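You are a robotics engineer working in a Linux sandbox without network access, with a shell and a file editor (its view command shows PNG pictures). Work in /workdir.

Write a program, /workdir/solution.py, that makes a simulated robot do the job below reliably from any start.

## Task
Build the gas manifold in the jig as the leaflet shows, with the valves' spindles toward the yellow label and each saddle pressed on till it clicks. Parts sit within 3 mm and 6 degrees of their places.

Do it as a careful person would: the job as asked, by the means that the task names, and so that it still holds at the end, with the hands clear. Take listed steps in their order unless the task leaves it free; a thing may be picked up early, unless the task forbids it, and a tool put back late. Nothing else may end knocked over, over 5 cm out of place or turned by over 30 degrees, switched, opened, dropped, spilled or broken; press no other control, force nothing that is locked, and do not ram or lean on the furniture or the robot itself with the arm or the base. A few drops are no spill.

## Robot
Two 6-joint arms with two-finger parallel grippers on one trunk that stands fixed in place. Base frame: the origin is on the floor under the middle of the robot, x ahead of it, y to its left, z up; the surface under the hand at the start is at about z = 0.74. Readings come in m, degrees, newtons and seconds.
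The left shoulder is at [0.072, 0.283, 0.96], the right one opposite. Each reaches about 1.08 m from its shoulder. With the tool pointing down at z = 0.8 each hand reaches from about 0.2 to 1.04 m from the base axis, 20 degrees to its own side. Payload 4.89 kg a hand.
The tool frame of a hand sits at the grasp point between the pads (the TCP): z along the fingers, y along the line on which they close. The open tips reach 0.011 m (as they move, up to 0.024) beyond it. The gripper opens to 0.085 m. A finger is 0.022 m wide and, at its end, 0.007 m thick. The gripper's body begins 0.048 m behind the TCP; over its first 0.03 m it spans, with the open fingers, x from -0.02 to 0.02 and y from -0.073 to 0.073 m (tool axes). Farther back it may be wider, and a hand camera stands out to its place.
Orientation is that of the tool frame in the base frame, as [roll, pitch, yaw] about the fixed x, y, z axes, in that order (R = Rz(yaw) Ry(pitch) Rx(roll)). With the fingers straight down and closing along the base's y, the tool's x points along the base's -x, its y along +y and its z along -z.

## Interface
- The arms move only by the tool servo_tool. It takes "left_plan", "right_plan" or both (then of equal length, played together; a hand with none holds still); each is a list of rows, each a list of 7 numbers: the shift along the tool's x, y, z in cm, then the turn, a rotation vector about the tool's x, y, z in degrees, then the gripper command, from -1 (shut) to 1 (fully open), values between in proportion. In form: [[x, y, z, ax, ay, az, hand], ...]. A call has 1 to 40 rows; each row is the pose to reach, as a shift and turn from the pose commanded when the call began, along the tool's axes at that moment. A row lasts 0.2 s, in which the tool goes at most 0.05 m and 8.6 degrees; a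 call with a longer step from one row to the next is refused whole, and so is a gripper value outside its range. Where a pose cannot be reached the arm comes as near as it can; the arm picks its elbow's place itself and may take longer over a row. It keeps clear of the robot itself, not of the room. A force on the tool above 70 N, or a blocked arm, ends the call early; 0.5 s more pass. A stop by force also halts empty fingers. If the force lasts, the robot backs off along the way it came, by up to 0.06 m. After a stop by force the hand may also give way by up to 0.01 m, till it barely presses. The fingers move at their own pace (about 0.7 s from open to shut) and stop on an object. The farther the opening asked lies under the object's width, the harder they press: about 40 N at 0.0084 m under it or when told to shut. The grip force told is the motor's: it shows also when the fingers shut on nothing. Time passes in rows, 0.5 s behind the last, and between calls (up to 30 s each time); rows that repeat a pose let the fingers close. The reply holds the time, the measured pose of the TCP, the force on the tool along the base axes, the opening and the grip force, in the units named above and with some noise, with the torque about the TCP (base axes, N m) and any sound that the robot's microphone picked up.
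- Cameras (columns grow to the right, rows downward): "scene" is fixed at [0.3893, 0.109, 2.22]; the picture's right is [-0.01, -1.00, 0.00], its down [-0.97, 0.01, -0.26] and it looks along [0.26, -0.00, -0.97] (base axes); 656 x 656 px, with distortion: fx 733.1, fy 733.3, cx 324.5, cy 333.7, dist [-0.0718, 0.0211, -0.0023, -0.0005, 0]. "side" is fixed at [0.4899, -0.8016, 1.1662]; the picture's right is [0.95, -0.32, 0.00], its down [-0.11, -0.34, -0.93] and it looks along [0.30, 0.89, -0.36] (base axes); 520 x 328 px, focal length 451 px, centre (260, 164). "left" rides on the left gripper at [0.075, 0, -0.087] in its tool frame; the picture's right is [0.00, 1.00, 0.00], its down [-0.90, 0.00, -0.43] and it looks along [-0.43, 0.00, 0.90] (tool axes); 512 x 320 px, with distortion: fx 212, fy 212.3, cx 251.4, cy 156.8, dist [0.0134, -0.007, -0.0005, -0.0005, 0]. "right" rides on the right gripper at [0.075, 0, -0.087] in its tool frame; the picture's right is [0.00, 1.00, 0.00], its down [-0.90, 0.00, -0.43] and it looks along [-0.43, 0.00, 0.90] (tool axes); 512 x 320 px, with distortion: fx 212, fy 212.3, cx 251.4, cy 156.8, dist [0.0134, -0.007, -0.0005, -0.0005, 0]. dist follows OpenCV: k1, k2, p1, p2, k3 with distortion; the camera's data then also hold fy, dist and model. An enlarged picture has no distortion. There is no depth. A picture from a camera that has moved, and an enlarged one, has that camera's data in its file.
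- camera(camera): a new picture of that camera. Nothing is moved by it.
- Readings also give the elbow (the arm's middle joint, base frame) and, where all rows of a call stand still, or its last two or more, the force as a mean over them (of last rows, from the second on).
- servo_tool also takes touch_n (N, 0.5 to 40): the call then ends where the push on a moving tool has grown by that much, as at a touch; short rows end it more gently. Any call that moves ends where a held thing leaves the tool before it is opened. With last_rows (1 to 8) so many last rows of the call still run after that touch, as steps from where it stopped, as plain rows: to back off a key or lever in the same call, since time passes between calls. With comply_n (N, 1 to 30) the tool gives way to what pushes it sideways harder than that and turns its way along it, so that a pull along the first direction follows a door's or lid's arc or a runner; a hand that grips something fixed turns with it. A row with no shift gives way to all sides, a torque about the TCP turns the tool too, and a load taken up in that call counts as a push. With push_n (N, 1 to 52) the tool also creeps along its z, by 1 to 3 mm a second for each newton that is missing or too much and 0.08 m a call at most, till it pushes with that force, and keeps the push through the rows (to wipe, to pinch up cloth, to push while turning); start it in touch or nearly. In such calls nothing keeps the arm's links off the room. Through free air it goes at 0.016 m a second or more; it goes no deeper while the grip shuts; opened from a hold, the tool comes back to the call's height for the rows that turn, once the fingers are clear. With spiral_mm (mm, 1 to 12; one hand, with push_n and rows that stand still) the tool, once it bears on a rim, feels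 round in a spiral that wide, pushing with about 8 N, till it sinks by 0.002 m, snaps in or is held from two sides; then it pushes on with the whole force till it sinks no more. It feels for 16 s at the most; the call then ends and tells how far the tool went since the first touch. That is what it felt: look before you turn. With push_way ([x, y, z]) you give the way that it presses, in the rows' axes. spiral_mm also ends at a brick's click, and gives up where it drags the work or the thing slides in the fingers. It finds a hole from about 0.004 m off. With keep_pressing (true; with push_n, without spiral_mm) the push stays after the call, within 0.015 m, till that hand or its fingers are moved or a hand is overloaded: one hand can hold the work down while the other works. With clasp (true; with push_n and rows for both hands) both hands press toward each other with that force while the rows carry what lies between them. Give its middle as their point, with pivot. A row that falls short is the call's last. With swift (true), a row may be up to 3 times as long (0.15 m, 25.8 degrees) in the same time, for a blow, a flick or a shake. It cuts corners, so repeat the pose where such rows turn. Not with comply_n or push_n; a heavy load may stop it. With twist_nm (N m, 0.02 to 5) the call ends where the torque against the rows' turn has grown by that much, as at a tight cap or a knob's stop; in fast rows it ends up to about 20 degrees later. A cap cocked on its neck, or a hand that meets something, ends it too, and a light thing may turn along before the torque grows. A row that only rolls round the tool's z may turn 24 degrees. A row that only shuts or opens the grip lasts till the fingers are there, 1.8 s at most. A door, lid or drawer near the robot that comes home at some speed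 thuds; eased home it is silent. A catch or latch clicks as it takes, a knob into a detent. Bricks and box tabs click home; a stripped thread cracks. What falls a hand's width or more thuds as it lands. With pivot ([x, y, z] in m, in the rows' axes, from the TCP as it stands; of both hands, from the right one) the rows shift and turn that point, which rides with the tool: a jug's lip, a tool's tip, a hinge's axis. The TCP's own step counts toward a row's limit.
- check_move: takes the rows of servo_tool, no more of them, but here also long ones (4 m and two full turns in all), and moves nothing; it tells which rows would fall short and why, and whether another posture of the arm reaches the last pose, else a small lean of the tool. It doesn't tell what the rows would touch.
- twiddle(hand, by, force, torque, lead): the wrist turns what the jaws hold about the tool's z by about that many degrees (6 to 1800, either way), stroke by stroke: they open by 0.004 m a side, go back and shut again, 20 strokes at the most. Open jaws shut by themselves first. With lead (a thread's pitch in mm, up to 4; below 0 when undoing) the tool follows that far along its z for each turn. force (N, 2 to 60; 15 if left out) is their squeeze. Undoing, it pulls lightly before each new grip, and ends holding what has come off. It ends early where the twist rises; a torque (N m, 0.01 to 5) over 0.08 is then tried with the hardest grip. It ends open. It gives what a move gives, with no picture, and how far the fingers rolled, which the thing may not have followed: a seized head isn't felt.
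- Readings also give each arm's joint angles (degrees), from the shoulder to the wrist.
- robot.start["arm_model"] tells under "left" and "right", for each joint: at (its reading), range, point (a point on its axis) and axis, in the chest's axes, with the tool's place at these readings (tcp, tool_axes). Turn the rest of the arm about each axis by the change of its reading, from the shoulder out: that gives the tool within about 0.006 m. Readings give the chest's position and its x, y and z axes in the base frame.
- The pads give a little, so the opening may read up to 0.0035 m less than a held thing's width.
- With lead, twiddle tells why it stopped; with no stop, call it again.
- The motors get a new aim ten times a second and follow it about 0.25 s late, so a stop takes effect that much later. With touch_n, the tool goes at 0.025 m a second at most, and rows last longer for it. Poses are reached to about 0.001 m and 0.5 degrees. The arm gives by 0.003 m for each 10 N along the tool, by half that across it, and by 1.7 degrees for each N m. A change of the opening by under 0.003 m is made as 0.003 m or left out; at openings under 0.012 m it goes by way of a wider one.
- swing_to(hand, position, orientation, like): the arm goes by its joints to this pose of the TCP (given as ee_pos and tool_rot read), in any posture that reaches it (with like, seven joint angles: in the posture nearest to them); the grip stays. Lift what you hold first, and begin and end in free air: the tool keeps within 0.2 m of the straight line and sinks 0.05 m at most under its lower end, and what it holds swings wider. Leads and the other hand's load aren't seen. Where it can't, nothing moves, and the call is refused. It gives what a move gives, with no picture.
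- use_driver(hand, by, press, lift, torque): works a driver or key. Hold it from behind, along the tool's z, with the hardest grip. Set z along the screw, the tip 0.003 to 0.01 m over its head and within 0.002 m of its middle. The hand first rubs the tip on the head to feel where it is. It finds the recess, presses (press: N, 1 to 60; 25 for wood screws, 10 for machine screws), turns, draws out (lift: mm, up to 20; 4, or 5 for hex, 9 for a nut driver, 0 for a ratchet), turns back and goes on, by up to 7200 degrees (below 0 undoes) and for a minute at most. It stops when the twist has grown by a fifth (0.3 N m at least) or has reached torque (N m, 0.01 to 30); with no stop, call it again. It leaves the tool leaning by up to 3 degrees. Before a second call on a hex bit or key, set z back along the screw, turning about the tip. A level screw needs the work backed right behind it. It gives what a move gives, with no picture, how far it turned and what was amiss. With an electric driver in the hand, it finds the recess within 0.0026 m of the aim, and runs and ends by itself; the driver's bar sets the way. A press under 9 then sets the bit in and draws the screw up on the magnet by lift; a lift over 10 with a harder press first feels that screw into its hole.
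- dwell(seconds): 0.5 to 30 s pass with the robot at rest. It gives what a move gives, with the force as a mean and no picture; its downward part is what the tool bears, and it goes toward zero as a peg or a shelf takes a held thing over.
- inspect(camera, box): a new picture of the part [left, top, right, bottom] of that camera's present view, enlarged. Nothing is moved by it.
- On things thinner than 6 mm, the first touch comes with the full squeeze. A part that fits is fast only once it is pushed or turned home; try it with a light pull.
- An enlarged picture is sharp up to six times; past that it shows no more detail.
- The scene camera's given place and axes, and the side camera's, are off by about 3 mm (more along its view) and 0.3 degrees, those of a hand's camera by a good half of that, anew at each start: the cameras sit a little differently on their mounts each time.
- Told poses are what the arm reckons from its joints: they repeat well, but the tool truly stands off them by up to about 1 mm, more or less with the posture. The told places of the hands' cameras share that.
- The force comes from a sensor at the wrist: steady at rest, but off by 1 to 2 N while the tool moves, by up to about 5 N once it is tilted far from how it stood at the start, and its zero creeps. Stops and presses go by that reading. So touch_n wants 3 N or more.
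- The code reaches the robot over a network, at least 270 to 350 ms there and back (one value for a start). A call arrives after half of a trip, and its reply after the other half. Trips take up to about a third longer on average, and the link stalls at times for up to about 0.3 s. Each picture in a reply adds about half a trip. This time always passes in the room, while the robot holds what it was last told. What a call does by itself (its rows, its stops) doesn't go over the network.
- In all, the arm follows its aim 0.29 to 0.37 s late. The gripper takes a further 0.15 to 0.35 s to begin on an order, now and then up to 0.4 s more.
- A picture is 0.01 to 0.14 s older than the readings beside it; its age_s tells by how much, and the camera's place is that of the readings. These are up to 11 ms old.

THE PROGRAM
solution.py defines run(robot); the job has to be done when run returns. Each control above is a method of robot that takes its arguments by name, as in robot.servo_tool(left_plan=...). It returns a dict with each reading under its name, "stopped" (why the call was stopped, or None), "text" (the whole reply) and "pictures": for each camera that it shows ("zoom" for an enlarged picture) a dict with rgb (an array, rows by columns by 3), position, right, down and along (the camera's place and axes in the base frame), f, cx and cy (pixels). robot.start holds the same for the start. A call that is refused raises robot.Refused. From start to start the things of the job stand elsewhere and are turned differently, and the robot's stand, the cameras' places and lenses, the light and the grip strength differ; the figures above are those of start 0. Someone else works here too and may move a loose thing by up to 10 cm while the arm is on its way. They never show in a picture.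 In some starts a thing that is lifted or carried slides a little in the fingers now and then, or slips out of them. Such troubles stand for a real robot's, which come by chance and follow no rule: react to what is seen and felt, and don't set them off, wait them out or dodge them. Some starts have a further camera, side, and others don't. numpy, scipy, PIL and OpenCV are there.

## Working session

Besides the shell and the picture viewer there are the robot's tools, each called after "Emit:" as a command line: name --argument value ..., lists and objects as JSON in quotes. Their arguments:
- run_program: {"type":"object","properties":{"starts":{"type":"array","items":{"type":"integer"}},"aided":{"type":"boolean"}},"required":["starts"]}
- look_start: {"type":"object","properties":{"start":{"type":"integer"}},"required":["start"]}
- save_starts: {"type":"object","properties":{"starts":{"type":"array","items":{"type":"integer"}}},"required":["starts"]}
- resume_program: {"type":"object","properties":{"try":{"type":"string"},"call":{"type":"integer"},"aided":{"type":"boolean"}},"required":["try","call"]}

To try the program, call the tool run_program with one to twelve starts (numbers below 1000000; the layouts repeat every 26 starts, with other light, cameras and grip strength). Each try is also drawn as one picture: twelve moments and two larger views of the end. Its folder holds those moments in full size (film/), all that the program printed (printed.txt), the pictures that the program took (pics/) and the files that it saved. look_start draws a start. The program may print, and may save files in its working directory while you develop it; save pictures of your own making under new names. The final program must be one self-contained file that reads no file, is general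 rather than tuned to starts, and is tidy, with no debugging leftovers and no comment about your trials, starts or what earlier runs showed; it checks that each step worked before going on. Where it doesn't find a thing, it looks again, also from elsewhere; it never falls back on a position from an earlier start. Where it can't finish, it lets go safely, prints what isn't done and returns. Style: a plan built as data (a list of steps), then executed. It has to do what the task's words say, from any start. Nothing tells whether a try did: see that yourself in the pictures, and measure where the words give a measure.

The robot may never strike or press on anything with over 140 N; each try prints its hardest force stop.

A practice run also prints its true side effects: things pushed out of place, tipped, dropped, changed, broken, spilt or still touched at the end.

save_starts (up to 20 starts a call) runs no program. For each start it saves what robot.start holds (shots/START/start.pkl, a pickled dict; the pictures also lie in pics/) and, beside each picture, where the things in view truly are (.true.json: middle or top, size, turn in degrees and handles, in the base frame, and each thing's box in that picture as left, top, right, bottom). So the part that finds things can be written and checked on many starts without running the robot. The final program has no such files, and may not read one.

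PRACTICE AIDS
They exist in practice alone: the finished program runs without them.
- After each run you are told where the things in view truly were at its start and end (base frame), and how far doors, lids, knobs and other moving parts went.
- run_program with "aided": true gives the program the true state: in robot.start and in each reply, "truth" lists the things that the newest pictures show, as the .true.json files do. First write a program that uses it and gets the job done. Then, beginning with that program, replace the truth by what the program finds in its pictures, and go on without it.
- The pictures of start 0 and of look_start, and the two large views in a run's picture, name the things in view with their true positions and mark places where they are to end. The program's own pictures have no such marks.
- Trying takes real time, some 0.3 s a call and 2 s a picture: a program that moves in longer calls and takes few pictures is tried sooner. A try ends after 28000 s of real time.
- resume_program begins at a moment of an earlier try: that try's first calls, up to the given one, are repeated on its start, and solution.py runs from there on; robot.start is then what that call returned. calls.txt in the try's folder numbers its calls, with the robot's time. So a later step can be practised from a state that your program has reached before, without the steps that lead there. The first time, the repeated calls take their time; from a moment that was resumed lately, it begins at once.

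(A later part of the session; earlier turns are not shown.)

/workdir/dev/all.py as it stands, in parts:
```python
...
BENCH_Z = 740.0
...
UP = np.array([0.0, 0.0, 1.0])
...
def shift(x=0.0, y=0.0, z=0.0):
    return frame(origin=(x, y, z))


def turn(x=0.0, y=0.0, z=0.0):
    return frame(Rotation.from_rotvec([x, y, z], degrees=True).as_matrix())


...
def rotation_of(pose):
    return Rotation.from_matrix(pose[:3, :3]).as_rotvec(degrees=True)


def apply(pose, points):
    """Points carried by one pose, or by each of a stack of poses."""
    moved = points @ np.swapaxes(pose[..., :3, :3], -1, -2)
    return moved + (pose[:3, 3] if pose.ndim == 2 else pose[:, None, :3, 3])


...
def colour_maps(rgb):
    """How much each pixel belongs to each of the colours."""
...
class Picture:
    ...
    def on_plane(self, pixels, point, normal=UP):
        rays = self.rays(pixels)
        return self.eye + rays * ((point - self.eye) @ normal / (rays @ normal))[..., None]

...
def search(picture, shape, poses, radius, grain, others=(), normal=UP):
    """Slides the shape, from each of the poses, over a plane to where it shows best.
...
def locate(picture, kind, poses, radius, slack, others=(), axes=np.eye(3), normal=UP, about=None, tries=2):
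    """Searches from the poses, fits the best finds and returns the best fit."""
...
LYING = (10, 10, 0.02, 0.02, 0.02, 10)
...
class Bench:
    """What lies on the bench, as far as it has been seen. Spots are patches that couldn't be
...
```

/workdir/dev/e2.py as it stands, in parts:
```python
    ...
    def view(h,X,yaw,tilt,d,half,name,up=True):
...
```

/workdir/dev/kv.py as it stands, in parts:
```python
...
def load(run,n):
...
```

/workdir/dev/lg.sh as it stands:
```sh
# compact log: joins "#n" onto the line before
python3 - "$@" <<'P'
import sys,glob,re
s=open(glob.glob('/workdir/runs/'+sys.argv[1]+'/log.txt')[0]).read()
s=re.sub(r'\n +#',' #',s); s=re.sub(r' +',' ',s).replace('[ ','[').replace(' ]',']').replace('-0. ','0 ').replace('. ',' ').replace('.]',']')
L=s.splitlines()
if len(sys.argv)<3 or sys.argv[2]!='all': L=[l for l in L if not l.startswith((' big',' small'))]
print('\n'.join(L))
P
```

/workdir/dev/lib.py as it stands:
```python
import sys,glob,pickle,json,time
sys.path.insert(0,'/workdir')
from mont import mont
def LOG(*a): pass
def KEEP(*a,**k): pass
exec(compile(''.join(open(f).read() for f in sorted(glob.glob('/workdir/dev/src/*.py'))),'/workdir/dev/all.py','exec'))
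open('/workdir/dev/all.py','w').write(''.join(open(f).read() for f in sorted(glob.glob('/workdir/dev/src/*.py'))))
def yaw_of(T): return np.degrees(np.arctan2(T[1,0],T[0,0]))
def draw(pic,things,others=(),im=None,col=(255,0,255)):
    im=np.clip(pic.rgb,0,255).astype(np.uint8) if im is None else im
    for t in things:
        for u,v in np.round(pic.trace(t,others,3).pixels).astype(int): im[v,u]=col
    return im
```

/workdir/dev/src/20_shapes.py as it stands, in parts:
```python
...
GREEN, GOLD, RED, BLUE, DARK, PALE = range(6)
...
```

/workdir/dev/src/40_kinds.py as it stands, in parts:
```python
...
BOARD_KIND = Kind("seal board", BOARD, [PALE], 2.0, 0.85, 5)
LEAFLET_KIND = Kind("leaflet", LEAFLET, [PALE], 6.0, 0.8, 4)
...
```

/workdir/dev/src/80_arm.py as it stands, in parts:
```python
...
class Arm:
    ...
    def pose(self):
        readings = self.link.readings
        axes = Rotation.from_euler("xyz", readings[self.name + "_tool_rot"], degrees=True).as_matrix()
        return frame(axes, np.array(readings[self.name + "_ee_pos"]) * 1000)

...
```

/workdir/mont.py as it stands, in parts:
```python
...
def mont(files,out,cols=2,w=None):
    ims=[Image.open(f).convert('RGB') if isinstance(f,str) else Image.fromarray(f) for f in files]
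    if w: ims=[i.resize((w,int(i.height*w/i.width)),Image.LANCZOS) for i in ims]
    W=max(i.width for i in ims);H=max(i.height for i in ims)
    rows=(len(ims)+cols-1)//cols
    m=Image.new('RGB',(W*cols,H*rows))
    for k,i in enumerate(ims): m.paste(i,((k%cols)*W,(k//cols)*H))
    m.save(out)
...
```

```bash
cd /workdir
sh dev/lg.sh 031_start80 | cut -c1-150 | sed -n 1,32p; echo; sh dev/lg.sh 031_start61 all | cut -c1-150 | grep -v "^ hand\|^ look\|^ lowered\|^ shut" | head -60
```

```text
calib left [0.37 -1.96 2.23] 0.5
calib right [-1.65 -0.28 3.62] 0.58
LEG t 11.6 valve 1 in its nest L [801 446] w 26.0 c 1.7 tilt [0 0] 
 look valve 0.83 [-4.8 6.9 -0.1] [-0.1 0 -1.3] #2
 shut 26.0 21.9 [-0.1 0.5 0.2]
 hand 0.87 [0.4 0 0.3] [0 0.4 0.3] 26.0 #3
 look jig 0.88 [0.5 -0.5 -0.7] [0 0 -0.3] #4
 lowered [0 0.1 0.3] [0.9, -0.5, 0.7]
 look valve 0.87 [-0.2 0.2 0.4] [0.2 0.5 0.2] #5
LEG t 75.7 valve 2 in its nest L [724 547] w 26.0 c 1.7 tilt [0 0] 
 look valve 0.35 [-1.4 -1.3 -1.6] [0.1 0.1 0] #6
 look valve 0.52 [-1 5.6 -0.9] [0 0 -2.4] #7
TROUBLE valve 2 in its nest: the valve isn't where it was
LEG t 90.4 valve 2 in its nest L [725 550] w 26.0 c 1.7 tilt [0 0] 
 look valve 0.72 [0.9 0.7 -0.3] [0.1 -0.1 -0.1] #9
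 shut 26.0 22.1 [-0.2 -0.3 0.2]
 hand 0.77 [-0.2 -0.1 0.3] [0.2 -0.2 0.2] 26.0 #10
 look jig 0.82 [0.4 0 0.2] [0 0 -0] #11
 lowered [0.4 0 -0.2] [0.2, -0.5, 2.0]
 look valve 0.75 [-0.3 0.4 0.6] [0.1 1.1 -1.2] #12
LEG t 152.5 valve 3 in its nest L [943 213] w 26.0 c 2.1 tilt [0 0] 
 look valve 0.8 [0.3 -1.8 -0.3] [0.1 -0.1 -1] #13
 shut 26.0 22.3 [0.6 0.7 -0.4]
 hand 0.89 [-0.2 -0.2 0.4] [0 0.2 0.3] 26.0 #14
 look jig 0.81 [0.4 -0.2 0.3] [0 0 -0.2] #15
 lowered [0.1 -0.3 -0.2] [0.3, -0.5, 3.1]
 look valve 0.85 [0.1 0.3 0.1] [0.3 0.5 0] #16
LEG t 182.5 valve 4 in its nest L [964 335] w 26.0 c 2.2 tilt [0 0] 
 look valve 0.84 [-1.1 1.2 -0.3] [0 0.1 0.6] #17
 shut 26.0 22.2 [0.5 0.1 -0]
 hand 0.9 [-1.1 0 0.1] [-0.2 0.1 0.2] 26.0 #18
 look jig 0.82 [0.2 0.2 0.1] [0 0 -0.1] #19

calib left [0.73 -0.1 1.57] 0.52
calib right [1.71 -0.12 -2.31] 0.58
 big leaflet 0.45 False
 big jig 0.86 [835 -8]
 big seal board 0.45 False
 big pipe 0.96 [722 35]
 small seal 0.3 [1118 206 740]
 small seal 0.94 [855 -358 740]
 small seal 1.01 [850 -401 740]
 small seal 0.94 [861 -315 740]
 small seal 0.94 [867 -273 740]
 small valve 0.95 [671 281 740]
 small valve 0.73 [814 476 740]
 small valve 0.8 [897 295 740]
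 small valve 0.83 [765 325 740]
 small saddle 0.79 [909 -195 748]
 small saddle 0.77 [909 -264 748]
 small saddle 0.78 [886 -124 748]
 small saddle 0.62 [671 -339 748]
 small saddle 0.2 [738 176 742]
 small valve 0.17 [758 195 755]
 small valve 0.2 [685 -129 755] #1
LEG t 12.0 valve 1 in its nest L [765 325] w 26.0 c 1.7 tilt [0 -0] 
LEG t 67.2 valve 2 in its nest L [809 485] w 26.0 c 1.9 tilt [0 -0] 
TROUBLE valve 2 in its nest: the valve isn't where it was
 big leaflet 0.45 False
 big seal board 0.45 False
 big pipe 0.96 [717 44]
 small seal 0.31 [1114 215 740]
 small seal 0.94 [851 -350 740]
 small seal 1.02 [845 -392 740]
 small seal 0.94 [856 -307 740]
 small seal 0.94 [862 -264 740]
 small valve 0.96 [667 289 740]
 small valve 0.75 [741 512 740]
 small valve 0.79 [893 303 740]
 small saddle 0.78 [905 -255 748]
 small saddle 0.76 [905 -187 748]
 small saddle 0.76 [881 -115 748]
 small saddle 0.59 [666 -330 748]
 small valve 0.2 [753 204 755]
 small valve 0.2 [753 204 755]
 small valve 0.22 [681 -120 755] #8
LEG t 88.5 valve 2 in its nest L [741 512] w 26.0 c 1.9 tilt [0 -0] 
LEG t 142.0 valve 3 in its nest L [666 288] w 26.0 c 1.8 tilt [0 0] 
LEG t 174.2 valve 4 in its nest L [893 302] w 69.3 c 4.9 tilt [15 15] 
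TROUBLE seal 1 on its spigot: the hand can't get at the part
 big leaflet 0.45 False
 big seal board 0.45 False
 big pipe 0.96 [718 44]
 small seal 0.3 [1114 215 740]
 small seal 0.96 [851 -349 740]
 small seal 1.0 [846 -392 740]
 small seal 0.99 [857 -307 740]
 small seal 0.96 [863 -264 740]
 small saddle 0.78 [905 -255 748]
 small saddle 0.77 [905 -187 748]
 small saddle 0.78 [882 -115 748]
 small saddle 0.63 [667 -330 748]
 small valve 0.19 [754 203 755]
```

```bash
cd /workdir && python3 dev/kv.py 031_start80 a 3 420 6 7 9 10 12 5 && python3 dev/kv.py 031_start61 b 1 1300 1; cat dev/kv.py
```

```text
# usage: kv.py run out cols width n1 n2 ...   (viewer for k###.pkl)
exec(open('/workdir/dev/lib.py').read())
def load(run,n):
    d=pickle.load(open(f'{run}/k{int(n):03d}.pkl','rb'))
    if 'pics' not in d:
        ints=[(a,b) for a,b in d['others'] if isinstance(a,int)]
        d['pics']=[dict(d,hand=ints and ints[0])]; d['others']=[(a,b) for a,b in d['others'] if isinstance(a,str)]
    d['P']=[]
    for p in d['pics']:
        pic=Picture(cv2.imdecode(p['jpg'],1),p['pose'],p['focal'],p['centre'])
        if p['hand']: pic.hand=[Placed(s(p['hand'][0]),p['hand'][1]) for s in (fingers,hand_body)]
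        d['P'].append(pic)
    d['pic']=d['P'][0]
    d['O']=[Placed(globals()[a],b) for a,b in d['others']]
    if d['thing']: d['T']=Placed(globals()[d['thing'][0]],d['thing'][1])
    return d
def render(d,n='',pic=None):
    pic=pic or d['pic']
    im=np.clip(pic.rgb,0,255).astype(np.uint8).copy()
    if d['thing']:
        if 'prior' in d: draw(pic,[Placed(d['T'].shape,d['prior'])],d['O']+pic.hand,im,(0,255,255))
        draw(pic,[d['T']],d['O']+pic.hand,im)
    elif d['name']!='examine': draw(pic,d['O'],[],im)
    cv2.putText(im,f"{n} {d['name']}",(5,20),0,0.7,(255,255,0),2)
    return im
if __name__=='__main__':
    run=glob.glob('/workdir/runs/'+sys.argv[1]+'*')[0]
    ds=[(load(run,n),n) for n in sys.argv[5:]]
    mont([render(d,n,p) for d,n in ds for p in d['P']],'/workdir/v/'+sys.argv[2]+'.png',int(sys.argv[3]),int(sys.argv[4]) or None)
```

View /workdir/v/a.png

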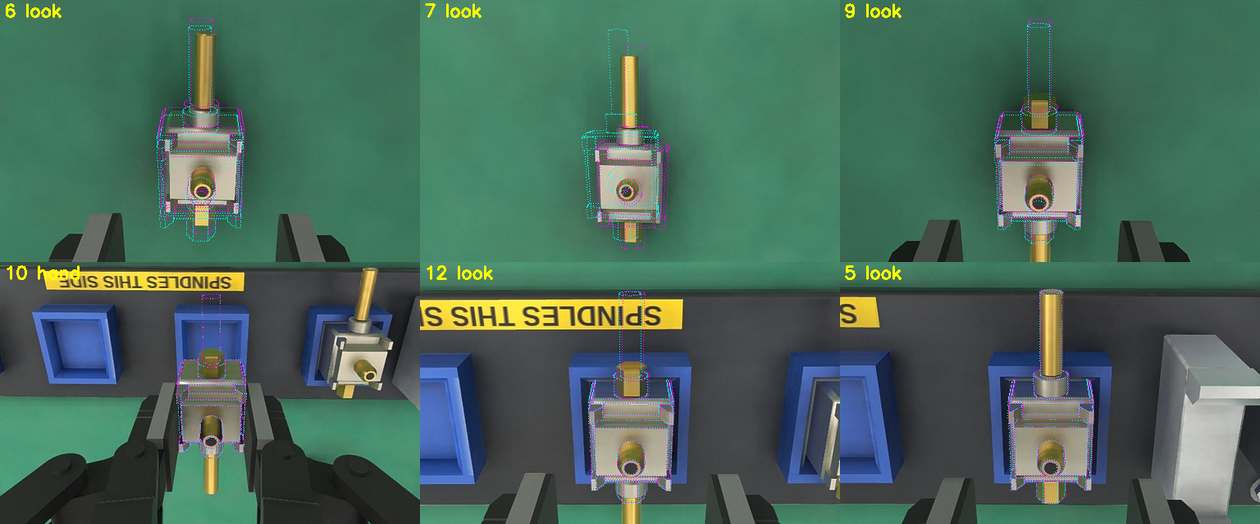

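View /workdir/v/b.png

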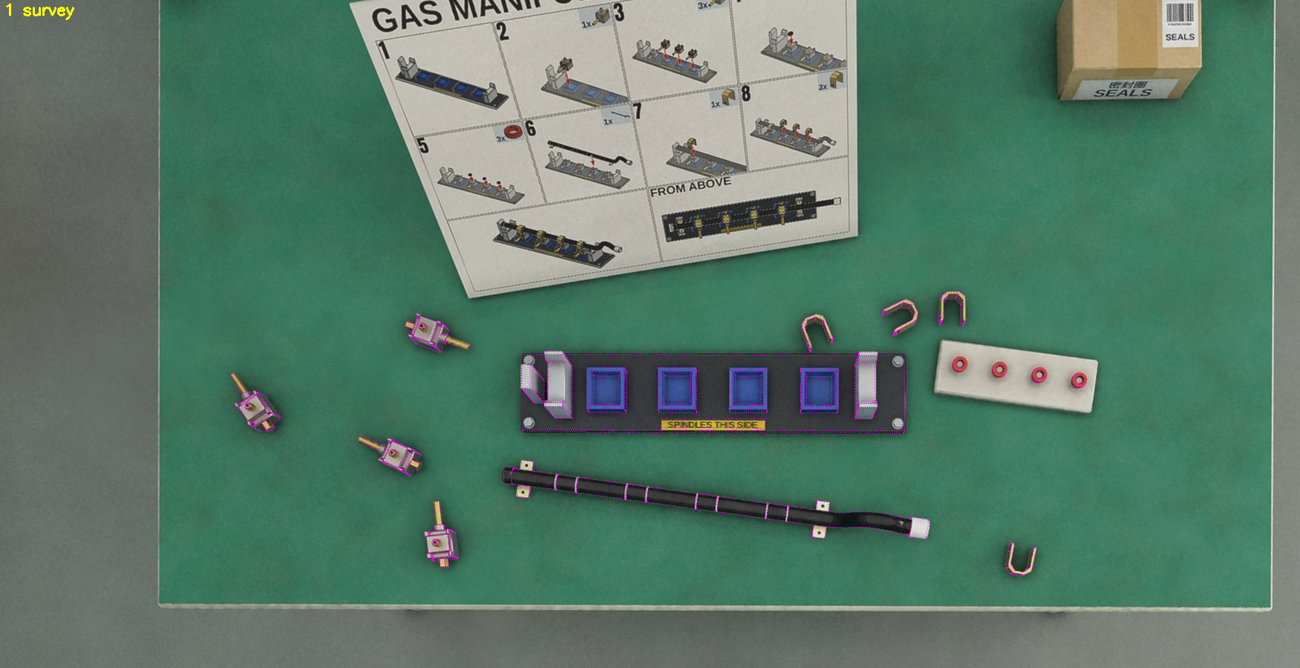

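```bash
cd /workdir && cat dev/src/30_vision.py; sh dev/lg.sh 031_start80 all | cut -c1-150 | grep -v "^ hand\|^ look\|^ lowered\|^ shut" | head -42
```

```text
# ---------------------------------------------------------------- vision

EDGE_WAYS = 8
Placed = namedtuple("Placed", "shape pose")
Match = namedtuple("Match", "score pose")
Fit = namedtuple("Fit", "evidence share pose")
Trace = namedtuple("Trace", "points pixels normals")


def colour_maps(rgb):
    """How much each pixel belongs to each of the colours."""
    r, g, b = np.moveaxis(rgb, 2, 0)
    total = r + g + b + 30
    warm, yellow = (r - g) / total, (g - b) / total
    blue = ramp(yellow, -0.05, -0.12)
    red = ramp(warm, 0.10, 0.20)
    green = ramp(warm, -0.05, -0.11) * (1 - blue)
    rest = (1 - blue) * (1 - red) * (1 - green)
    gold = rest * ramp(yellow, 0.03, 0.09)
    dark = rest * ramp(total, 330, 230)
    return np.stack([green, gold, red, blue, dark, (rest - dark) * ramp(yellow, 0.26, 0.12)])


def edge_maps(rgb):
    """How much of an edge lies near each pixel, for each direction of its normal."""
    smooth = cv2.GaussianBlur(rgb, (0, 0), 0.7)
    dx, dy = (cv2.Sobel(smooth, cv2.CV_32F, *order) / 8 for order in ((1, 0), (0, 1)))
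    xx, yy, xy = (dx * dx).sum(2), (dy * dy).sum(2), (dx * dy).sum(2)
    weight = (xx + yy) / (xx + yy + 60) / (xx + yy + 1e-3) ** 3
    maps = []
    for angle in np.arange(EDGE_WAYS) * np.pi / EDGE_WAYS:
        c, s = float(np.cos(angle)), float(np.sin(angle))
        edge = weight * (c * c * xx + 2 * c * s * xy + s * s * yy) ** 3
        maps.append(cv2.GaussianBlur(edge, (0, 0), 0.7) - 0.5 * cv2.GaussianBlur(edge, (0, 0), 5))
    return np.stack(maps) / 0.7


class Picture:
    """An undistorted picture with its camera's pose, and the parts of the hand that are in it."""

    def __init__(self, rgb, pose, focal, centre):
        self.rgb, self.pose, self.focal = np.asarray(rgb, np.float32), pose, focal
        self.centre, self.eye = np.asarray(centre, float), pose[:3, 3]
        self.size = np.array(self.rgb.shape[1::-1])
        self.reductions, self.layers, self.hand = {}, None, []

    @classmethod
    def from_reply(cls, data, pose=None):
        if pose is None:
            axes = Rotation.from_matrix(np.array([data["right"], data["down"], data["along"]]).T)
            pose = frame(axes.as_matrix(), np.array(data["position"]) * 1000)
        return cls(data["rgb"], pose, data["f"], (data["cx"], data["cy"]))

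    def project(self, points):
        local = (points - self.eye) @ self.pose[:3, :3]
        return local[..., :2] / np.maximum(local[..., 2:], 1) * self.focal + self.centre

    def rays(self, pixels):
        flat = (pixels - self.centre) / self.focal
        return np.insert(flat, 2, 1, axis=-1) @ self.pose[:3, :3].T

    def on_plane(self, pixels, point, normal=UP):
        rays = self.rays(pixels)
        return self.eye + rays * ((point - self.eye) @ normal / (rays @ normal))[..., None]

    def grain(self, point):
        """The size of a pixel at a point."""
        return max((point - self.eye) @ self.pose[:3, 2], 1) / self.focal

    def holds(self, pixels, margin=3):
        return ((pixels >= margin) & (pixels < self.size - margin)).all(-1)

    def reduced(self, point, grain):
        """This picture, shrunk till a pixel covers about that grain at the point."""
        level = max(0, round(3 * np.log2(grain / self.grain(point))))
        if level not in self.reductions:
            scale = 2 ** (-level / 3)
            rgb = cv2.resize(self.rgb, None, fx=scale, fy=scale, interpolation=cv2.INTER_AREA)
            small = Picture(rgb, self.pose, self.focal * scale, (self.centre + 0.5) * scale - 0.5)
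            small.layers = np.concatenate([colour_maps(rgb), edge_maps(rgb)])
            self.reductions[level] = small
        return self.reductions[level]

    def cast(self, things, rays):
        """Reach and colour of the first of the things that each ray meets."""
        reach, colour = np.full(len(rays), np.inf), np.full(len(rays), NO_COLOUR)
        for thing in things:
            hit, tint = thing.shape.cast(apply(inv(thing.pose), self.eye), rays @ thing.pose[:3, :3])
            reach, colour = np.minimum(reach, hit), np.where(hit < reach, tint, colour)
        return reach, colour

    def trace(self, thing, others, spacing):
        """The points of a thing's edges that show in this picture, some pixels apart."""
        step = spacing * self.grain(apply(thing.pose, thing.shape.middle))
        points, ways = thing.shape.outline(apply(inv(thing.pose), self.eye), step)
        points, ways = apply(thing.pose, points), ways @ thing.pose[:3, :3].T
        pixels = self.project(points)
        keep = np.flatnonzero(self.holds(pixels))
        rays = points[keep] - self.eye
        keep = keep[self.cast([thing, *others], rays)[0] > 1 - 0.4 / np.linalg.norm(rays, axis=1)]
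        along = unit(self.project(points[keep] + 0.1 * ways[keep]) - pixels[keep])
        return Trace(points[keep], pixels[keep], along[:, ::-1] * [1, -1])

    def silhouette(self, things, margin=0, colour=None):
        """Where the things, or their parts of one colour, are in the picture."""
        mask = np.zeros(self.size[::-1], np.uint8)
        for shape, pose in ((thing.shape, thing.pose) for thing in things):
            quads = shape.quads if colour is None else shape.quads[shape.colours == colour]
            for quad in self.project(apply(pose, quads)):
                cv2.fillConvexPoly(mask, np.round(quad).astype(np.int32), 1)
        return cv2.dilate(mask, disc(margin)) > 0

    def template(self, thing, others):
        """Layers, pixels and weights whose weighted sum tells how well the thing shows:
        half of it from edges, half from the change of colour across them."""
        _, pixels, normals = self.trace(thing, others, 2.5)
        if len(pixels) < 12:
            return []
        ways = np.round(np.arctan2(normals[:, 1], normals[:, 0]) / np.pi * EDGE_WAYS).astype(int)
        sides = np.stack([pixels + 1.2 * normals, pixels - 1.2 * normals])
        colours = self.cast([thing, *others], self.rays(sides.reshape(-1, 2)))[1].reshape(2, -1)
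        terms = [(6 + ways % EDGE_WAYS, pixels, np.full(len(ways), 0.5 / len(ways)))]
        borders = {colour: (colours == colour) & (colours[::-1] != colour) for colour in set(thing.shape.colours)}
        total = sum(np.sqrt(border.sum()) for border in borders.values())
        for colour, border in borders.items():
            count = border.sum()
            if count:
                weight = np.full(count, 0.5 / np.sqrt(count) / total)
                terms += [(np.full(count, colour), sides[border], weight),
                          (np.full(count, colour), sides[::-1][border], -weight)]
        layers, places, weights = (np.concatenate(field) for field in zip(*terms))
        return list(zip(layers.tolist(), np.round(places).astype(int).tolist(), weights.tolist()))


def search(picture, shape, poses, radius, grain, others=(), normal=UP):
    """Slides the shape, from each of the poses, over a plane to where it shows best.
    Returns the matches, the best first."""
    middle = apply(poses[0], shape.middle)
    view = picture.reduced(middle, grain)
    reach = int(np.ceil(radius / view.grain(middle)))
    width, height = view.size
    matches = []
    for pose in poses:
        scores = np.zeros((2 * reach + 1,) * 2, np.float32)
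        for layer, (u, v), weight in view.template(Placed(shape, pose), others):
            left, top = max(u - reach, 0), max(v - reach, 0)
            right, bottom = min(u + reach + 1, width), min(v + reach + 1, height)
            scores[top - v + reach:bottom - v + reach, left - u + reach:right - u + reach] += (
                weight * view.layers[layer, top:bottom, left:right])
        row, column = np.unravel_index(scores.argmax(), scores.shape)
        middle = apply(pose, shape.middle)
        found = view.on_plane(view.project(middle) + [column - reach, row - reach], middle, normal)
        matches.append(Match(float(scores[row, column]), shift(*found - middle) @ pose))
    return sorted(matches, key=score_of, reverse=True)


def edges_near(rgb, pixels, normals, reach):
    """Offsets along the normals, and strengths, of the edges near the pixels."""
    steps = np.arange(-reach - 3, reach + 4)
    line = pixels[:, None] + normals[:, None] * steps[:, None]
    beside = normals[:, None, ::-1] * [1.5, -1.5]
    profile = sum(cv2.remap(rgb, (line + k * beside).astype(np.float32), None, cv2.INTER_LINEAR,
                            borderMode=cv2.BORDER_REPLICATE) for k in (-1, 0, 1)) / 3
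    slope = np.linalg.norm(gaussian_filter1d(profile, 1.0, axis=1, order=1), axis=2)[:, 2:-2]
    before, here, after = slope[:, :-2], slope[:, 1:-1], slope[:, 2:]
    peak = (here > before) & (here >= after) & (here > 2.5)
    fraction = 0.5 * (before - after) / np.where(peak, before - 2 * here + after, 1)
    return steps[3:-3] + fraction * peak, peak * here / (here + 10)


def refine(pictures, shape, pose, slack, grain, others=(), axes=np.eye(3), about=None, swell=0.35):
    """Fits the shape's edges to those of the pictures. The slack tells how far the pose may
    be off: three shifts and three turns, along the axes, about a point of the shape.
    A seventh unknown lets the thing look a little larger or smaller than it is."""
    about = shape.middle if about is None else about
    stiffness = np.diag(10 / np.array([*slack, swell]) ** 2)
    moved = np.zeros(7)
    for blur in (1.5, 1.0, 0.6, 0.3, 0.2):
        pivot, middle = apply(pose, about), apply(pose, shape.middle)
        jacobians, observations = [], []
        for picture in pictures:
            points, pixels, normals = picture.trace(Placed(shape, pose), [*others, *picture.hand], 3)
            if len(points) < 12:
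                continue
            motions = [*axes.T, *(np.cross(np.radians(axis), points - pivot) for axis in axes.T),
                       (points - middle) / shape.radius]
            jacobians.append(np.stack([((picture.project(points + 0.01 * motion) - pixels) * normals).sum(1) * 100
                                       for motion in motions], 1))
            spread = max(0.9, blur * grain / picture.grain(pivot))
            observations.append((*edges_near(picture.rgb, pixels, normals, int(3 * spread) + 2), spread))
        step = np.zeros(7)
        for _ in range(10):
            hessian, gradient = stiffness.copy(), -stiffness @ moved
            for jacobian, (offsets, strengths, spread) in zip(jacobians, observations):
                votes = strengths * np.exp(-0.5 * ((offsets - (jacobian @ step)[:, None]) / spread) ** 2)
                support = votes.sum(1) + 0.15
                hessian += jacobian.T @ (jacobian * (1 - 0.15 / support)[:, None])
                gradient += jacobian.T @ ((votes * offsets).sum(1) / support)
            step = np.linalg.solve(hessian, gradient)
        moved[:6] += step[:6]
        pose = shift(*axes @ step[:3]) @ turned_about(pose, pivot, axes @ step[3:6])
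    return pose


def judge(pictures, shape, pose, others=()):
    """How far the pictures bear out a pose. The share is that of its outline which has an edge
    within about a pixel; the evidence weighs the length that has against the length that hasn't."""
    evidence, votes = 0, [np.zeros(6)]
    for picture in pictures:
        points, pixels, normals = picture.trace(Placed(shape, pose), [*others, *picture.hand], 3)
        if len(points):
            offsets, strengths = edges_near(picture.rgb, pixels, normals, 4)
            votes.append((strengths * np.exp(-0.5 * (offsets / 0.9) ** 2)).max(1))
            evidence += np.log((votes[-1] + 0.05) / 0.15).sum() * 3 * picture.grain(points[0])
    return Fit(evidence, (np.concatenate(votes) > 0.1).mean(), pose)


def score_of(match):
    return match.score


def best(fits):
    return max(fits, key=lambda fit: fit.evidence)


def locate(picture, kind, poses, radius, slack, others=(), axes=np.eye(3), normal=UP, about=None, tries=2):
    """Searches from the poses, fits the best finds and returns the best fit."""
    shape, grain, hiding = kind.shape, kind.grain, [*others, *picture.hand]
    fitted = []
    for _, pose in search(picture, shape, poses, radius, grain, hiding, normal)[:tries]:
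        pose = search(picture, shape, [pose], min(radius, 4 * grain), grain, hiding, normal)[0].pose
        fitted += [refine([picture], shape, pose, slack, blur, others, axes, about) for blur in (grain, grain / 2)]
    return best(judge([picture], shape, pose, others) for pose in fitted)


def stray_point(pictures, kind, point, others):
    """The place near a point where pictures from several sides show a kind's colours,
    though the known things don't have them there; None if there is none."""
    grid = point + np.stack(np.meshgrid(*[np.arange(-60, 61, 4)] * 2, np.arange(-40, 50, 4)), -1).reshape(-1, 3)
    grid = grid[grid[:, 2] > BENCH_Z]
    alike = [RED] if RED in kind.colours else [GOLD, PALE]
    densities = []
    for picture in pictures:
        view = picture.reduced(point, 1.2)
        rays = view.rays(np.indices(view.size).reshape(2, -1).T)
        known = np.isin(view.cast([*others, *picture.hand], rays)[1], alike).reshape(view.size).T
        odd = view.layers[kind.colours].max(0) * (cv2.dilate(np.uint8(known), disc(1)) == 0)
        density = cv2.GaussianBlur(odd, (0, 0), 5 / view.grain(point), borderType=cv2.BORDER_CONSTANT)
        densities.append(map_coordinates(density, view.project(grid).T[::-1], order=1))
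    agreed = np.sum(densities, 0) - np.max(densities, 0)
    LOG(" stray", agreed.max().round(2), grid[agreed.argmax()].round())
    return np.average(grid, 0, ramp(agreed / agreed.max(), 0.8, 1) * (
        np.linalg.norm(grid - grid[agreed.argmax()], axis=1) < 20)) if agreed.max() > 0.15 else None


def recognise(pictures, kind, point, others):
    """Finds a thing that may lie in any way at a point, from pictures from several sides."""
    shape, grain, fits = kind.shape, kind.grain, [Fit(0, 0, None)]
    poses = [shift(*point) @ turn(z=yaw) @ tumble
             for tumble in kind.tumbles() for yaw in np.arange(0, 360, kind.yaw_step)]
    taken = [apply(other.pose, shape.middle) for other in others if other.shape is shape]
    for picture in pictures:
        if best(fits).share > 0.75:
            break
        for _, pose in search(picture, shape, poses, 0.4 * shape.radius + 6, grain, normal=picture.pose[:3, 2])[:20]:
            ray = unit(apply(pose, shape.middle) - picture.eye)
            pose = max((shift(*depth * ray) @ pose for depth in range(-24, 25, 3)), key=lambda pose: sum(
                search(other, shape, [pose], 2, 1.5 * grain)[0].score for other in pictures if other is not picture))
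            for blur in (2 * grain, grain):
                pose = refine(pictures, shape, pose, (5, 5, 5, 15, 15, 15), blur, others, swell=0.05)
            middle = apply(pose, shape.middle)
            if (all(np.linalg.norm(middle - other) > 4 for other in taken)
                    and np.linalg.norm(middle - point) < 0.5 * shape.radius + 12
                    and apply(pose, shape.corners)[:, 2].min() > BENCH_Z - 3):
                fits.append(judge(pictures, shape, pose, others))
    return best(fits)


calib left [0.37 -1.96 2.23] 0.5
calib right [-1.65 -0.28 3.62] 0.58
 big leaflet 1.08 [1086 113]
 big jig 0.92 [834 94]
 big seal board 0.85 [959 -294]
 big pipe 0.97 [699 153]
 small seal 1.02 [964 -312 760]
 small seal 1.03 [978 -352 760]
 small seal 1.05 [938 -233 760]
 small seal 1.04 [951 -273 760]
 small valve 0.87 [948 206 740]
 small valve 0.74 [968 330 740]
 small valve 0.91 [801 446 740]
 small valve 0.68 [730 543 740]
 small saddle 0.73 [817 -263 748]
 small valve 0.78 [728 540 758]
 small saddle 0.71 [1018 -41 748]
 small saddle 0.78 [735 -143 748]
 small saddle 0.69 [764 -110 748]
 small valve 0.2 [1096 312 740]
 small saddle 0.26 [1112 316 753]
 small valve 0.1 [1079 301 753]
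 small saddle 0.09 [1085 241 753]
 small valve 0.18 [1105 187 753]
 small valve 0.22 [1089 171 740]
 small saddle 0.21 [1108 177 753]
 small saddle 0.12 [1103 116 753]
 small saddle 0.15 [1107 96 748]
 small saddle 0.27 [676 339 787]
 small saddle 0.18 [1080 78 768] #1
LEG t 11.6 valve 1 in its nest L [801 446] w 26.0 c 1.7 tilt [0 0] 
LEG t 75.7 valve 2 in its nest L [724 547] w 26.0 c 1.7 tilt [0 0] 
TROUBLE valve 2 in its nest: the valve isn't where it was
 big seal board 0.85 [954 -287]
 big pipe 0.97 [694 160]
 small seal 1.03 [973 -346 760]
 small seal 1.02 [959 -306 760]
 small seal 1.04 [946 -266 760]
 small seal 1.05 [933 -226 760]
 small valve 0.87 [943 212 740]
 small valve 0.74 [963 337 740]
 small valve 0.69 [725 550 740]
```

```bash
cd /workdir && python3 dev/kv.py 031_start80 b 1 1100 8
```

```text
(no output)
```

View /workdir/v/b.png

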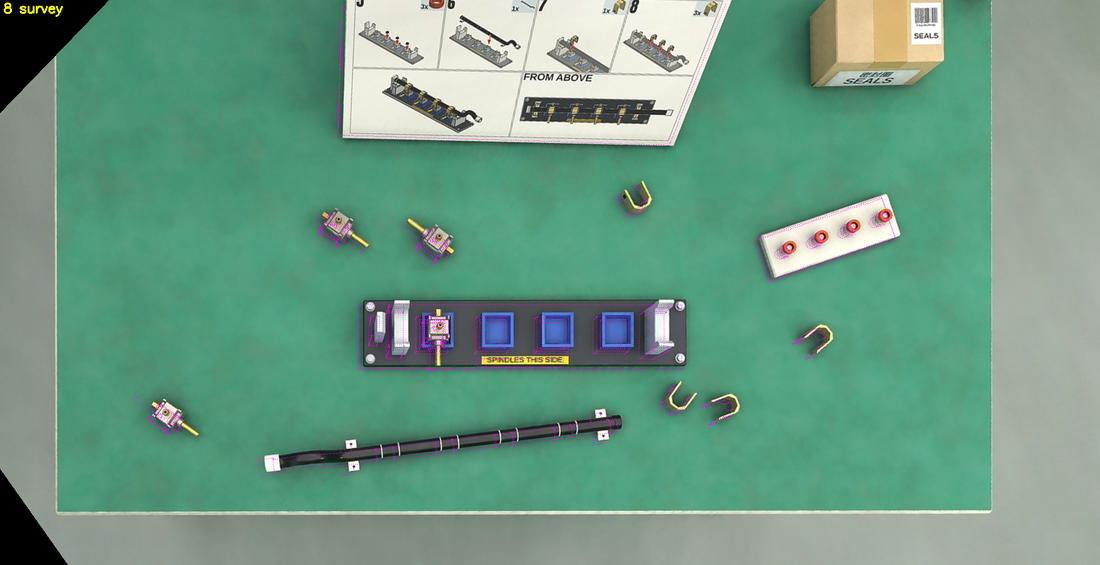

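```bash
cd /workdir && cat > dev/q1.py <<'E'
import sys
sys.argv=['x']
exec(open('/workdir/dev/kv.py').read().split("if __name__")[0])
d=load('/workdir/runs/031_start61',1); view=d['pic']; content=d['content']
for p in [(1000,300),(560,150),(300,150)]:
    u,v=(np.array(p)*view.size[0]/1300).astype(int); print(p,view.rgb[v,u])
u,v=(np.array((1020,355))*view.size[0]/1300).astype(int); print(view.rgb[v,u])
C=colour_maps(cv2.GaussianBlur(view.rgb,(0,0),0.7)); print(C[:,v,u])
mont([np.uint8(np.dstack([C[k]*255]*3)) for k in (PALE,GOLD,GREEN,DARK)],'/workdir/v/a.png',2,600)
b=Bench()
def show(kind,pixel,radius,yaws=None):
    poses=[]
    rest=kind.usual
    place=view.on_plane(pixel,(BENCH_Z+apply(rest,kind.shape.middle)[2])*UP)
    poses=[shift(*place[:2],BENCH_Z)@turn(z=yaw)@rest for yaw in yaws or np.arange(0,360,kind.yaw_step)]
    M=search(view,kind.shape,poses,radius,kind.grain)
    print([(round(m.score,2),m.pose[:2,3].round().tolist(),rotation_of(m.pose)[2].round()) for m in M[:4]])
    f=locate(view,kind,poses,radius,LYING,tries=3); print(f.evidence,f.share,f.pose[:2,3],search(view,kind.shape,[f.pose],0,kind.grain)[0].score/kind.plain)
show(BOARD_KIND,np.array((1015,375))*view.size[0]/1300,25)
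show(LEAFLET_KIND,np.array((630,130))*view.size[0]/1300,50,range(-122,-57,4))
print(view.eye)
E
python3 dev/q1.py
```

```text
(1000, 300) [ 64. 127.  99.]
(560, 150) [193. 191. 183.]
(300, 150) [ 55. 111.  91.]
[199. 194. 182.]
[0. 0. 0. 0. 0. 1.]
[(0.7, [853.0, -333.0], np.float64(80.0)), (0.7, [853.0, -333.0], np.float64(-100.0)), (0.69, [853.0, -333.0], np.float64(85.0)), (0.68, [853.0, -333.0], np.float64(-95.0))]
884.3810445635598 0.7172859450726979 [ 853.84822767 -332.32655067] 0.9918573323418113
[(0.95, [967.0, 46.0], np.float64(-82.0)), (0.83, [968.0, 39.0], np.float64(-78.0)), (0.72, [966.0, 58.0], np.float64(-86.0)), (0.58, [970.0, 33.0], np.float64(-74.0))]
472.7686649264314 0.6233766233766234 [972.83514159  46.69930409] 1.2562021613121033
[ 530.6  -61.6 1874.4]
```

View /workdir/v/a.png

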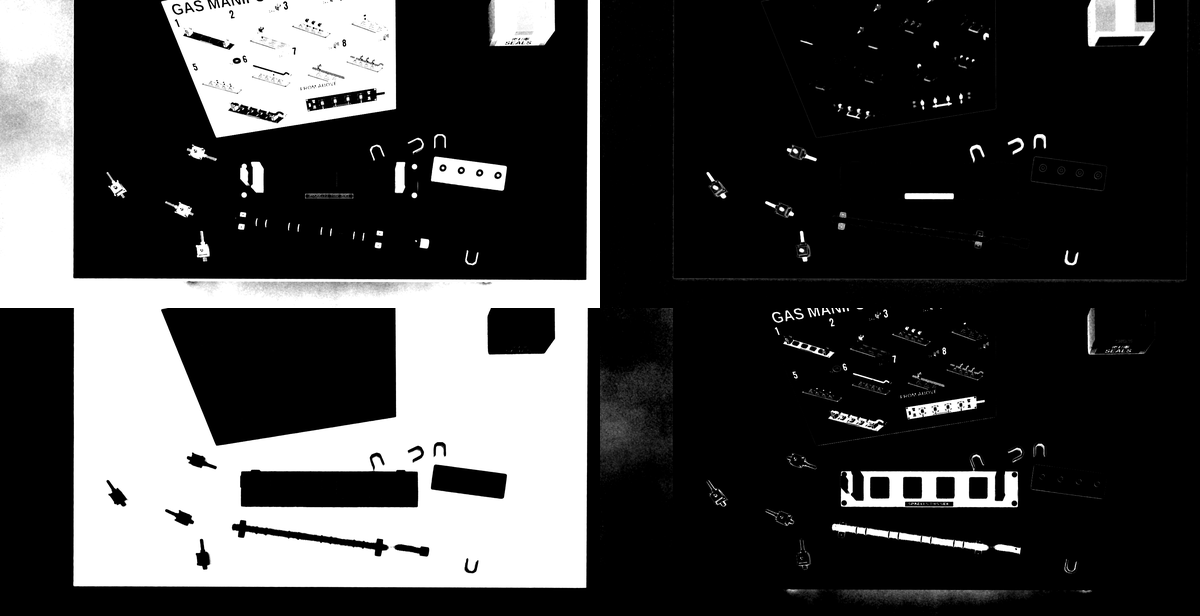

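```bash
cd /workdir && ls runs | tr '\n' ' ' | cut -c1-1500; echo; ls runs/031_start61 | grep -v "^k" ; ls shots/61 shots/61/pics; python3 -c "
import json;d=json.load(open('/workdir/shots/61/pics/000_scene.true.json'));print(str(d)[:600])"
```

```text
002_start0 003_start0 005_start0 006_start0 007_start1 007_start12 007_start6 007_start8 008_start0 009_start0 010_start0 011_start0 011_start1 011_start2 011_start3 011_start4 011_start5 011_start6 011_start7 011_start8 011_start9 012_start0 012_start1 013_start0 013_start1 014_start0 014_start1 014_start2 015_start2 015_start3 015_start4 015_start5 015_start6 015_start7 016_start0 016_start1 017_start3 017_start4 017_start6 017_start8 018_start10 018_start11 018_start12 018_start26 018_start27 018_start28 018_start31 018_start9 019_start10 019_start11 020_start0 020_start1 020_start10 020_start11 020_start2 020_start5 021_start5 022_start5 023_start10 023_start11 023_start52 023_start53 023_start54 023_start57 024_start55 024_start56 024_start58 024_start59 028_start59 029_start59 030_start107 030_start116 030_start138 030_start60 030_start62 030_start88 031_start61 031_start63 031_start64 031_start78 031_start79 031_start80 031_start81 031_start82 031_start83 031_start84 031_start85 031_start86 

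calls.txt
film
film.png
log.txt
pics
printed.txt
solution.py
shots/61:
pics
start.pkl

shots/61/pics:
000_left.json
000_left.png
000_left.true.json
000_right.json
000_right.png
000_right.true.json
000_scene.json
000_scene.png
000_scene.true.json
000_side.json
000_side.png
000_side.true.json
{'time_s': 0.0, 'things': [{'name': 'short manifold pipe', 'centre': [0.711, -0.002, 0.769], 'size': [0.45, 0.04, 0.06], 'yaw': -98.0, 'tilt': 0, 'foot_top_z': [0.739, 0.799], 'box': [248, 272, 421, 369]}, {'name': 'clip-on valve', 'centre': [0.764, 0.343, 0.758], 'size': [0.026, 0.07, 0.036], 'yaw': 156.0, 'tilt': 0, 'foot_top_z': [0.74, 0.776], 'box': [197, 238, 219, 261]}, {'name': 'valve seal', 'centre': [0.856, -0.259, 0.762], 'size': [0.016, 0.015, 0.005], 'yaw': -98.0, 'tilt': 0, 'foot_top_z': [0.76, 0.765], 'box': [453, 298, 460, 305]}, {'name': 'clip-on valve', 'centre': [0.817, 0.489
```

```bash
cd /workdir && sh dev/lg.sh 031_start63 | cut -c1-140 | grep -v "^ look jig\|^ look valve" | sed -n '22,200p' | cut -c1-120 | head -70
```

```text
 lowered [0 0.4 0.1] [0.0, -0.3, -0.4]
LEG t 194.7 seal 1 on its spigot R [905 -334] w 15.6 c 2.5 tilt [30 30] 
 look seal 0.89 [-2.4 -3.3 0] [0.1 0 0.2] #20
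 shut 13.1 2.1 [-0.4 -0.2 0.5]
 hand 0.81 [1.3 0 0.8] [-0.2 -4.2 0.1] 13.1 #21
 lowered [-0.2 0.1 -1.7] [-1.0, 0.4, 0.5]
 look seal 0.97 [-0.2 0.3 0] [-0.1 0.7 -0.1] #23
LEG t 240.5 seal 2 on its spigot R [903 -296] w 15.6 c 2.3 tilt [30 30] 
 look seal 0.89 [0.1 -0.1 0] [0.1 0 -0.2] #24
 shut 14.8 6.6 [0.1 0 -0.6]
 !! [] stopped in row 1 (right hand): the held thing left the tool; the commanded pose is now the measured one
 aside True 12.0 [899 -289 831]
 lowered [-0.2 0.3 -1.8] [0.5, -0.7, 0.4]
TROUBLE seal 2 on its spigot: stopped in row 1 (right hand): the held thing left the tool; the commanded pose is now the
LEG t 281.9 seal 2 on its spigot R [902 -378] w 15.6 c 2.3 tilt [30 30] 
 look seal 0.9 [-1 -1.3 0] [0 0 -0.4] #26
 shut 14.8 7.1 [-0.2 0.3 -0]
 !! [] stopped in row 20 (right hand): the held thing left the tool; the commanded pose is now the measured one
 aside True 12.0 [918 -45 847]
 lowered [-0.1 0 -1.1] [1.1, -0.6, -0.2]
TROUBLE seal 2 on its spigot: stopped in row 20 (right hand): the held thing left the tool; the commanded pose is now th
LEG t 339.9 seal 2 on its spigot R [905 -253] w 15.6 c 2.3 tilt [30 30] 
 look seal 0.9 [-0.2 -0.9 0] [0.1 0 -0.3] #28
 shut 12.7 1.4 [-0.1 0 0]
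 hand 0.92 [0.9 0 0.4] [-0.7 -1.8 -0.4] 12.7 #29
 lowered [-0.1 0.6 -1.1] [-0.4, 0.2, 0.6]
 look seal 0.97 [-0.3 -0.1 0.1] [-0.5 -0.2 0.1] #31
LEG t 388.7 seal 3 on its spigot R [891 -279] w 15.6 c 4.4 tilt [30 30] 
 look seal 0.97 [-0.8 -0.7 0] [-0.1 0 -0.6] #32
 shut 13.1 1.1 [-0.3 0.2 0.8]
 hand 0.88 [0.7 0 0.5] [-0.1 -4.1 0] 13.1 #33
 lowered [-0.2 0 -2] [-0.6, 0.4, 0.6]
 look seal 0.97 [-0.1 -0.6 0] [-0.2 -0.1 -0.2] #35
NUDGE t 416.0 seal [1062 -69 742] R [0.5 0.5 -0.7] [-12 46 0]
 pushed [-12.3 46 0.5]
NUDGE t 440.9 seal [1065 -66 742] R [0.5 0.5 -0.7] [-12 46 0]
 pushed [-11.7 45.7 0.1]
NUDGE t 482.5 seal [1069 -69 742] R [0.5 0.5 -0.7] [0 48 0]
 pushed [-3.1 34.7 0.5]
NUDGE t 520.9 seal [1071 -64 742] R [0.5 0.5 -0.7] [5 19 0]
 pushed [2.3 14.5 0.2]
NUDGE t 558.0 seal [1071 -64 742] R [0.5 0.5 -0.7] [5 19 0]
 pushed [1.3 13.7 0.1]
NUDGE t 595.1 seal [1071 -64 742] R [0.5 0.5 -0.7] [5 19 0]
 pushed [2.2 14 1]
NUDGE t 633.2 seal [1071 -64 742] R [0.5 0.5 -0.7] [5 19 0]
 pushed [2.3 13.5 -0.2]
NUDGE t 670.7 seal [1071 -64 742] R [0.5 0.5 -0.7] [5 19 0]
 pushed [1.4 13.5 0.4]
NUDGE t 705.4 seal [1071 -64 742] R [0.5 0.5 -0.7] [5 19 0]
 pushed [1.9 13.2 0.3]
NUDGE t 741.3 seal [1071 -64 742] R [0.5 0.5 -0.7] [5 19 0]
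 pushed [2.3 13.8 -0.2]
NUDGE t 778.5 seal [1072 -64 742] R [0.5 0.5 -0.7] [5 19 0]
 pushed [1.8 14.2 0]
NUDGE t 813.5 seal [1072 -64 742] R [0.5 0.5 -0.7] [5 19 0]
 pushed [1.6 13.8 0.3]
NUDGE t 849.0 seal [1072 -64 742] R [0.5 0.5 -0.7] [5 19 0]
 pushed [2 13.7 -0.1]
NUDGE t 885.0 seal [1072 -64 742] R [0.5 0.5 -0.7] [5 19 0]
 pushed [2 13.6 -0.2]
NUDGE t 920.8 seal [1072 -64 742] R [0.5 0.5 -0.7] [5 19 0]
 pushed [2.5 13.4 0.5]
NUDGE t 954.9 seal [1072 -64 742] R [0.5 0.5 -0.7] [5 19 0]
 pushed [2.7 11.5 -0.3]
```

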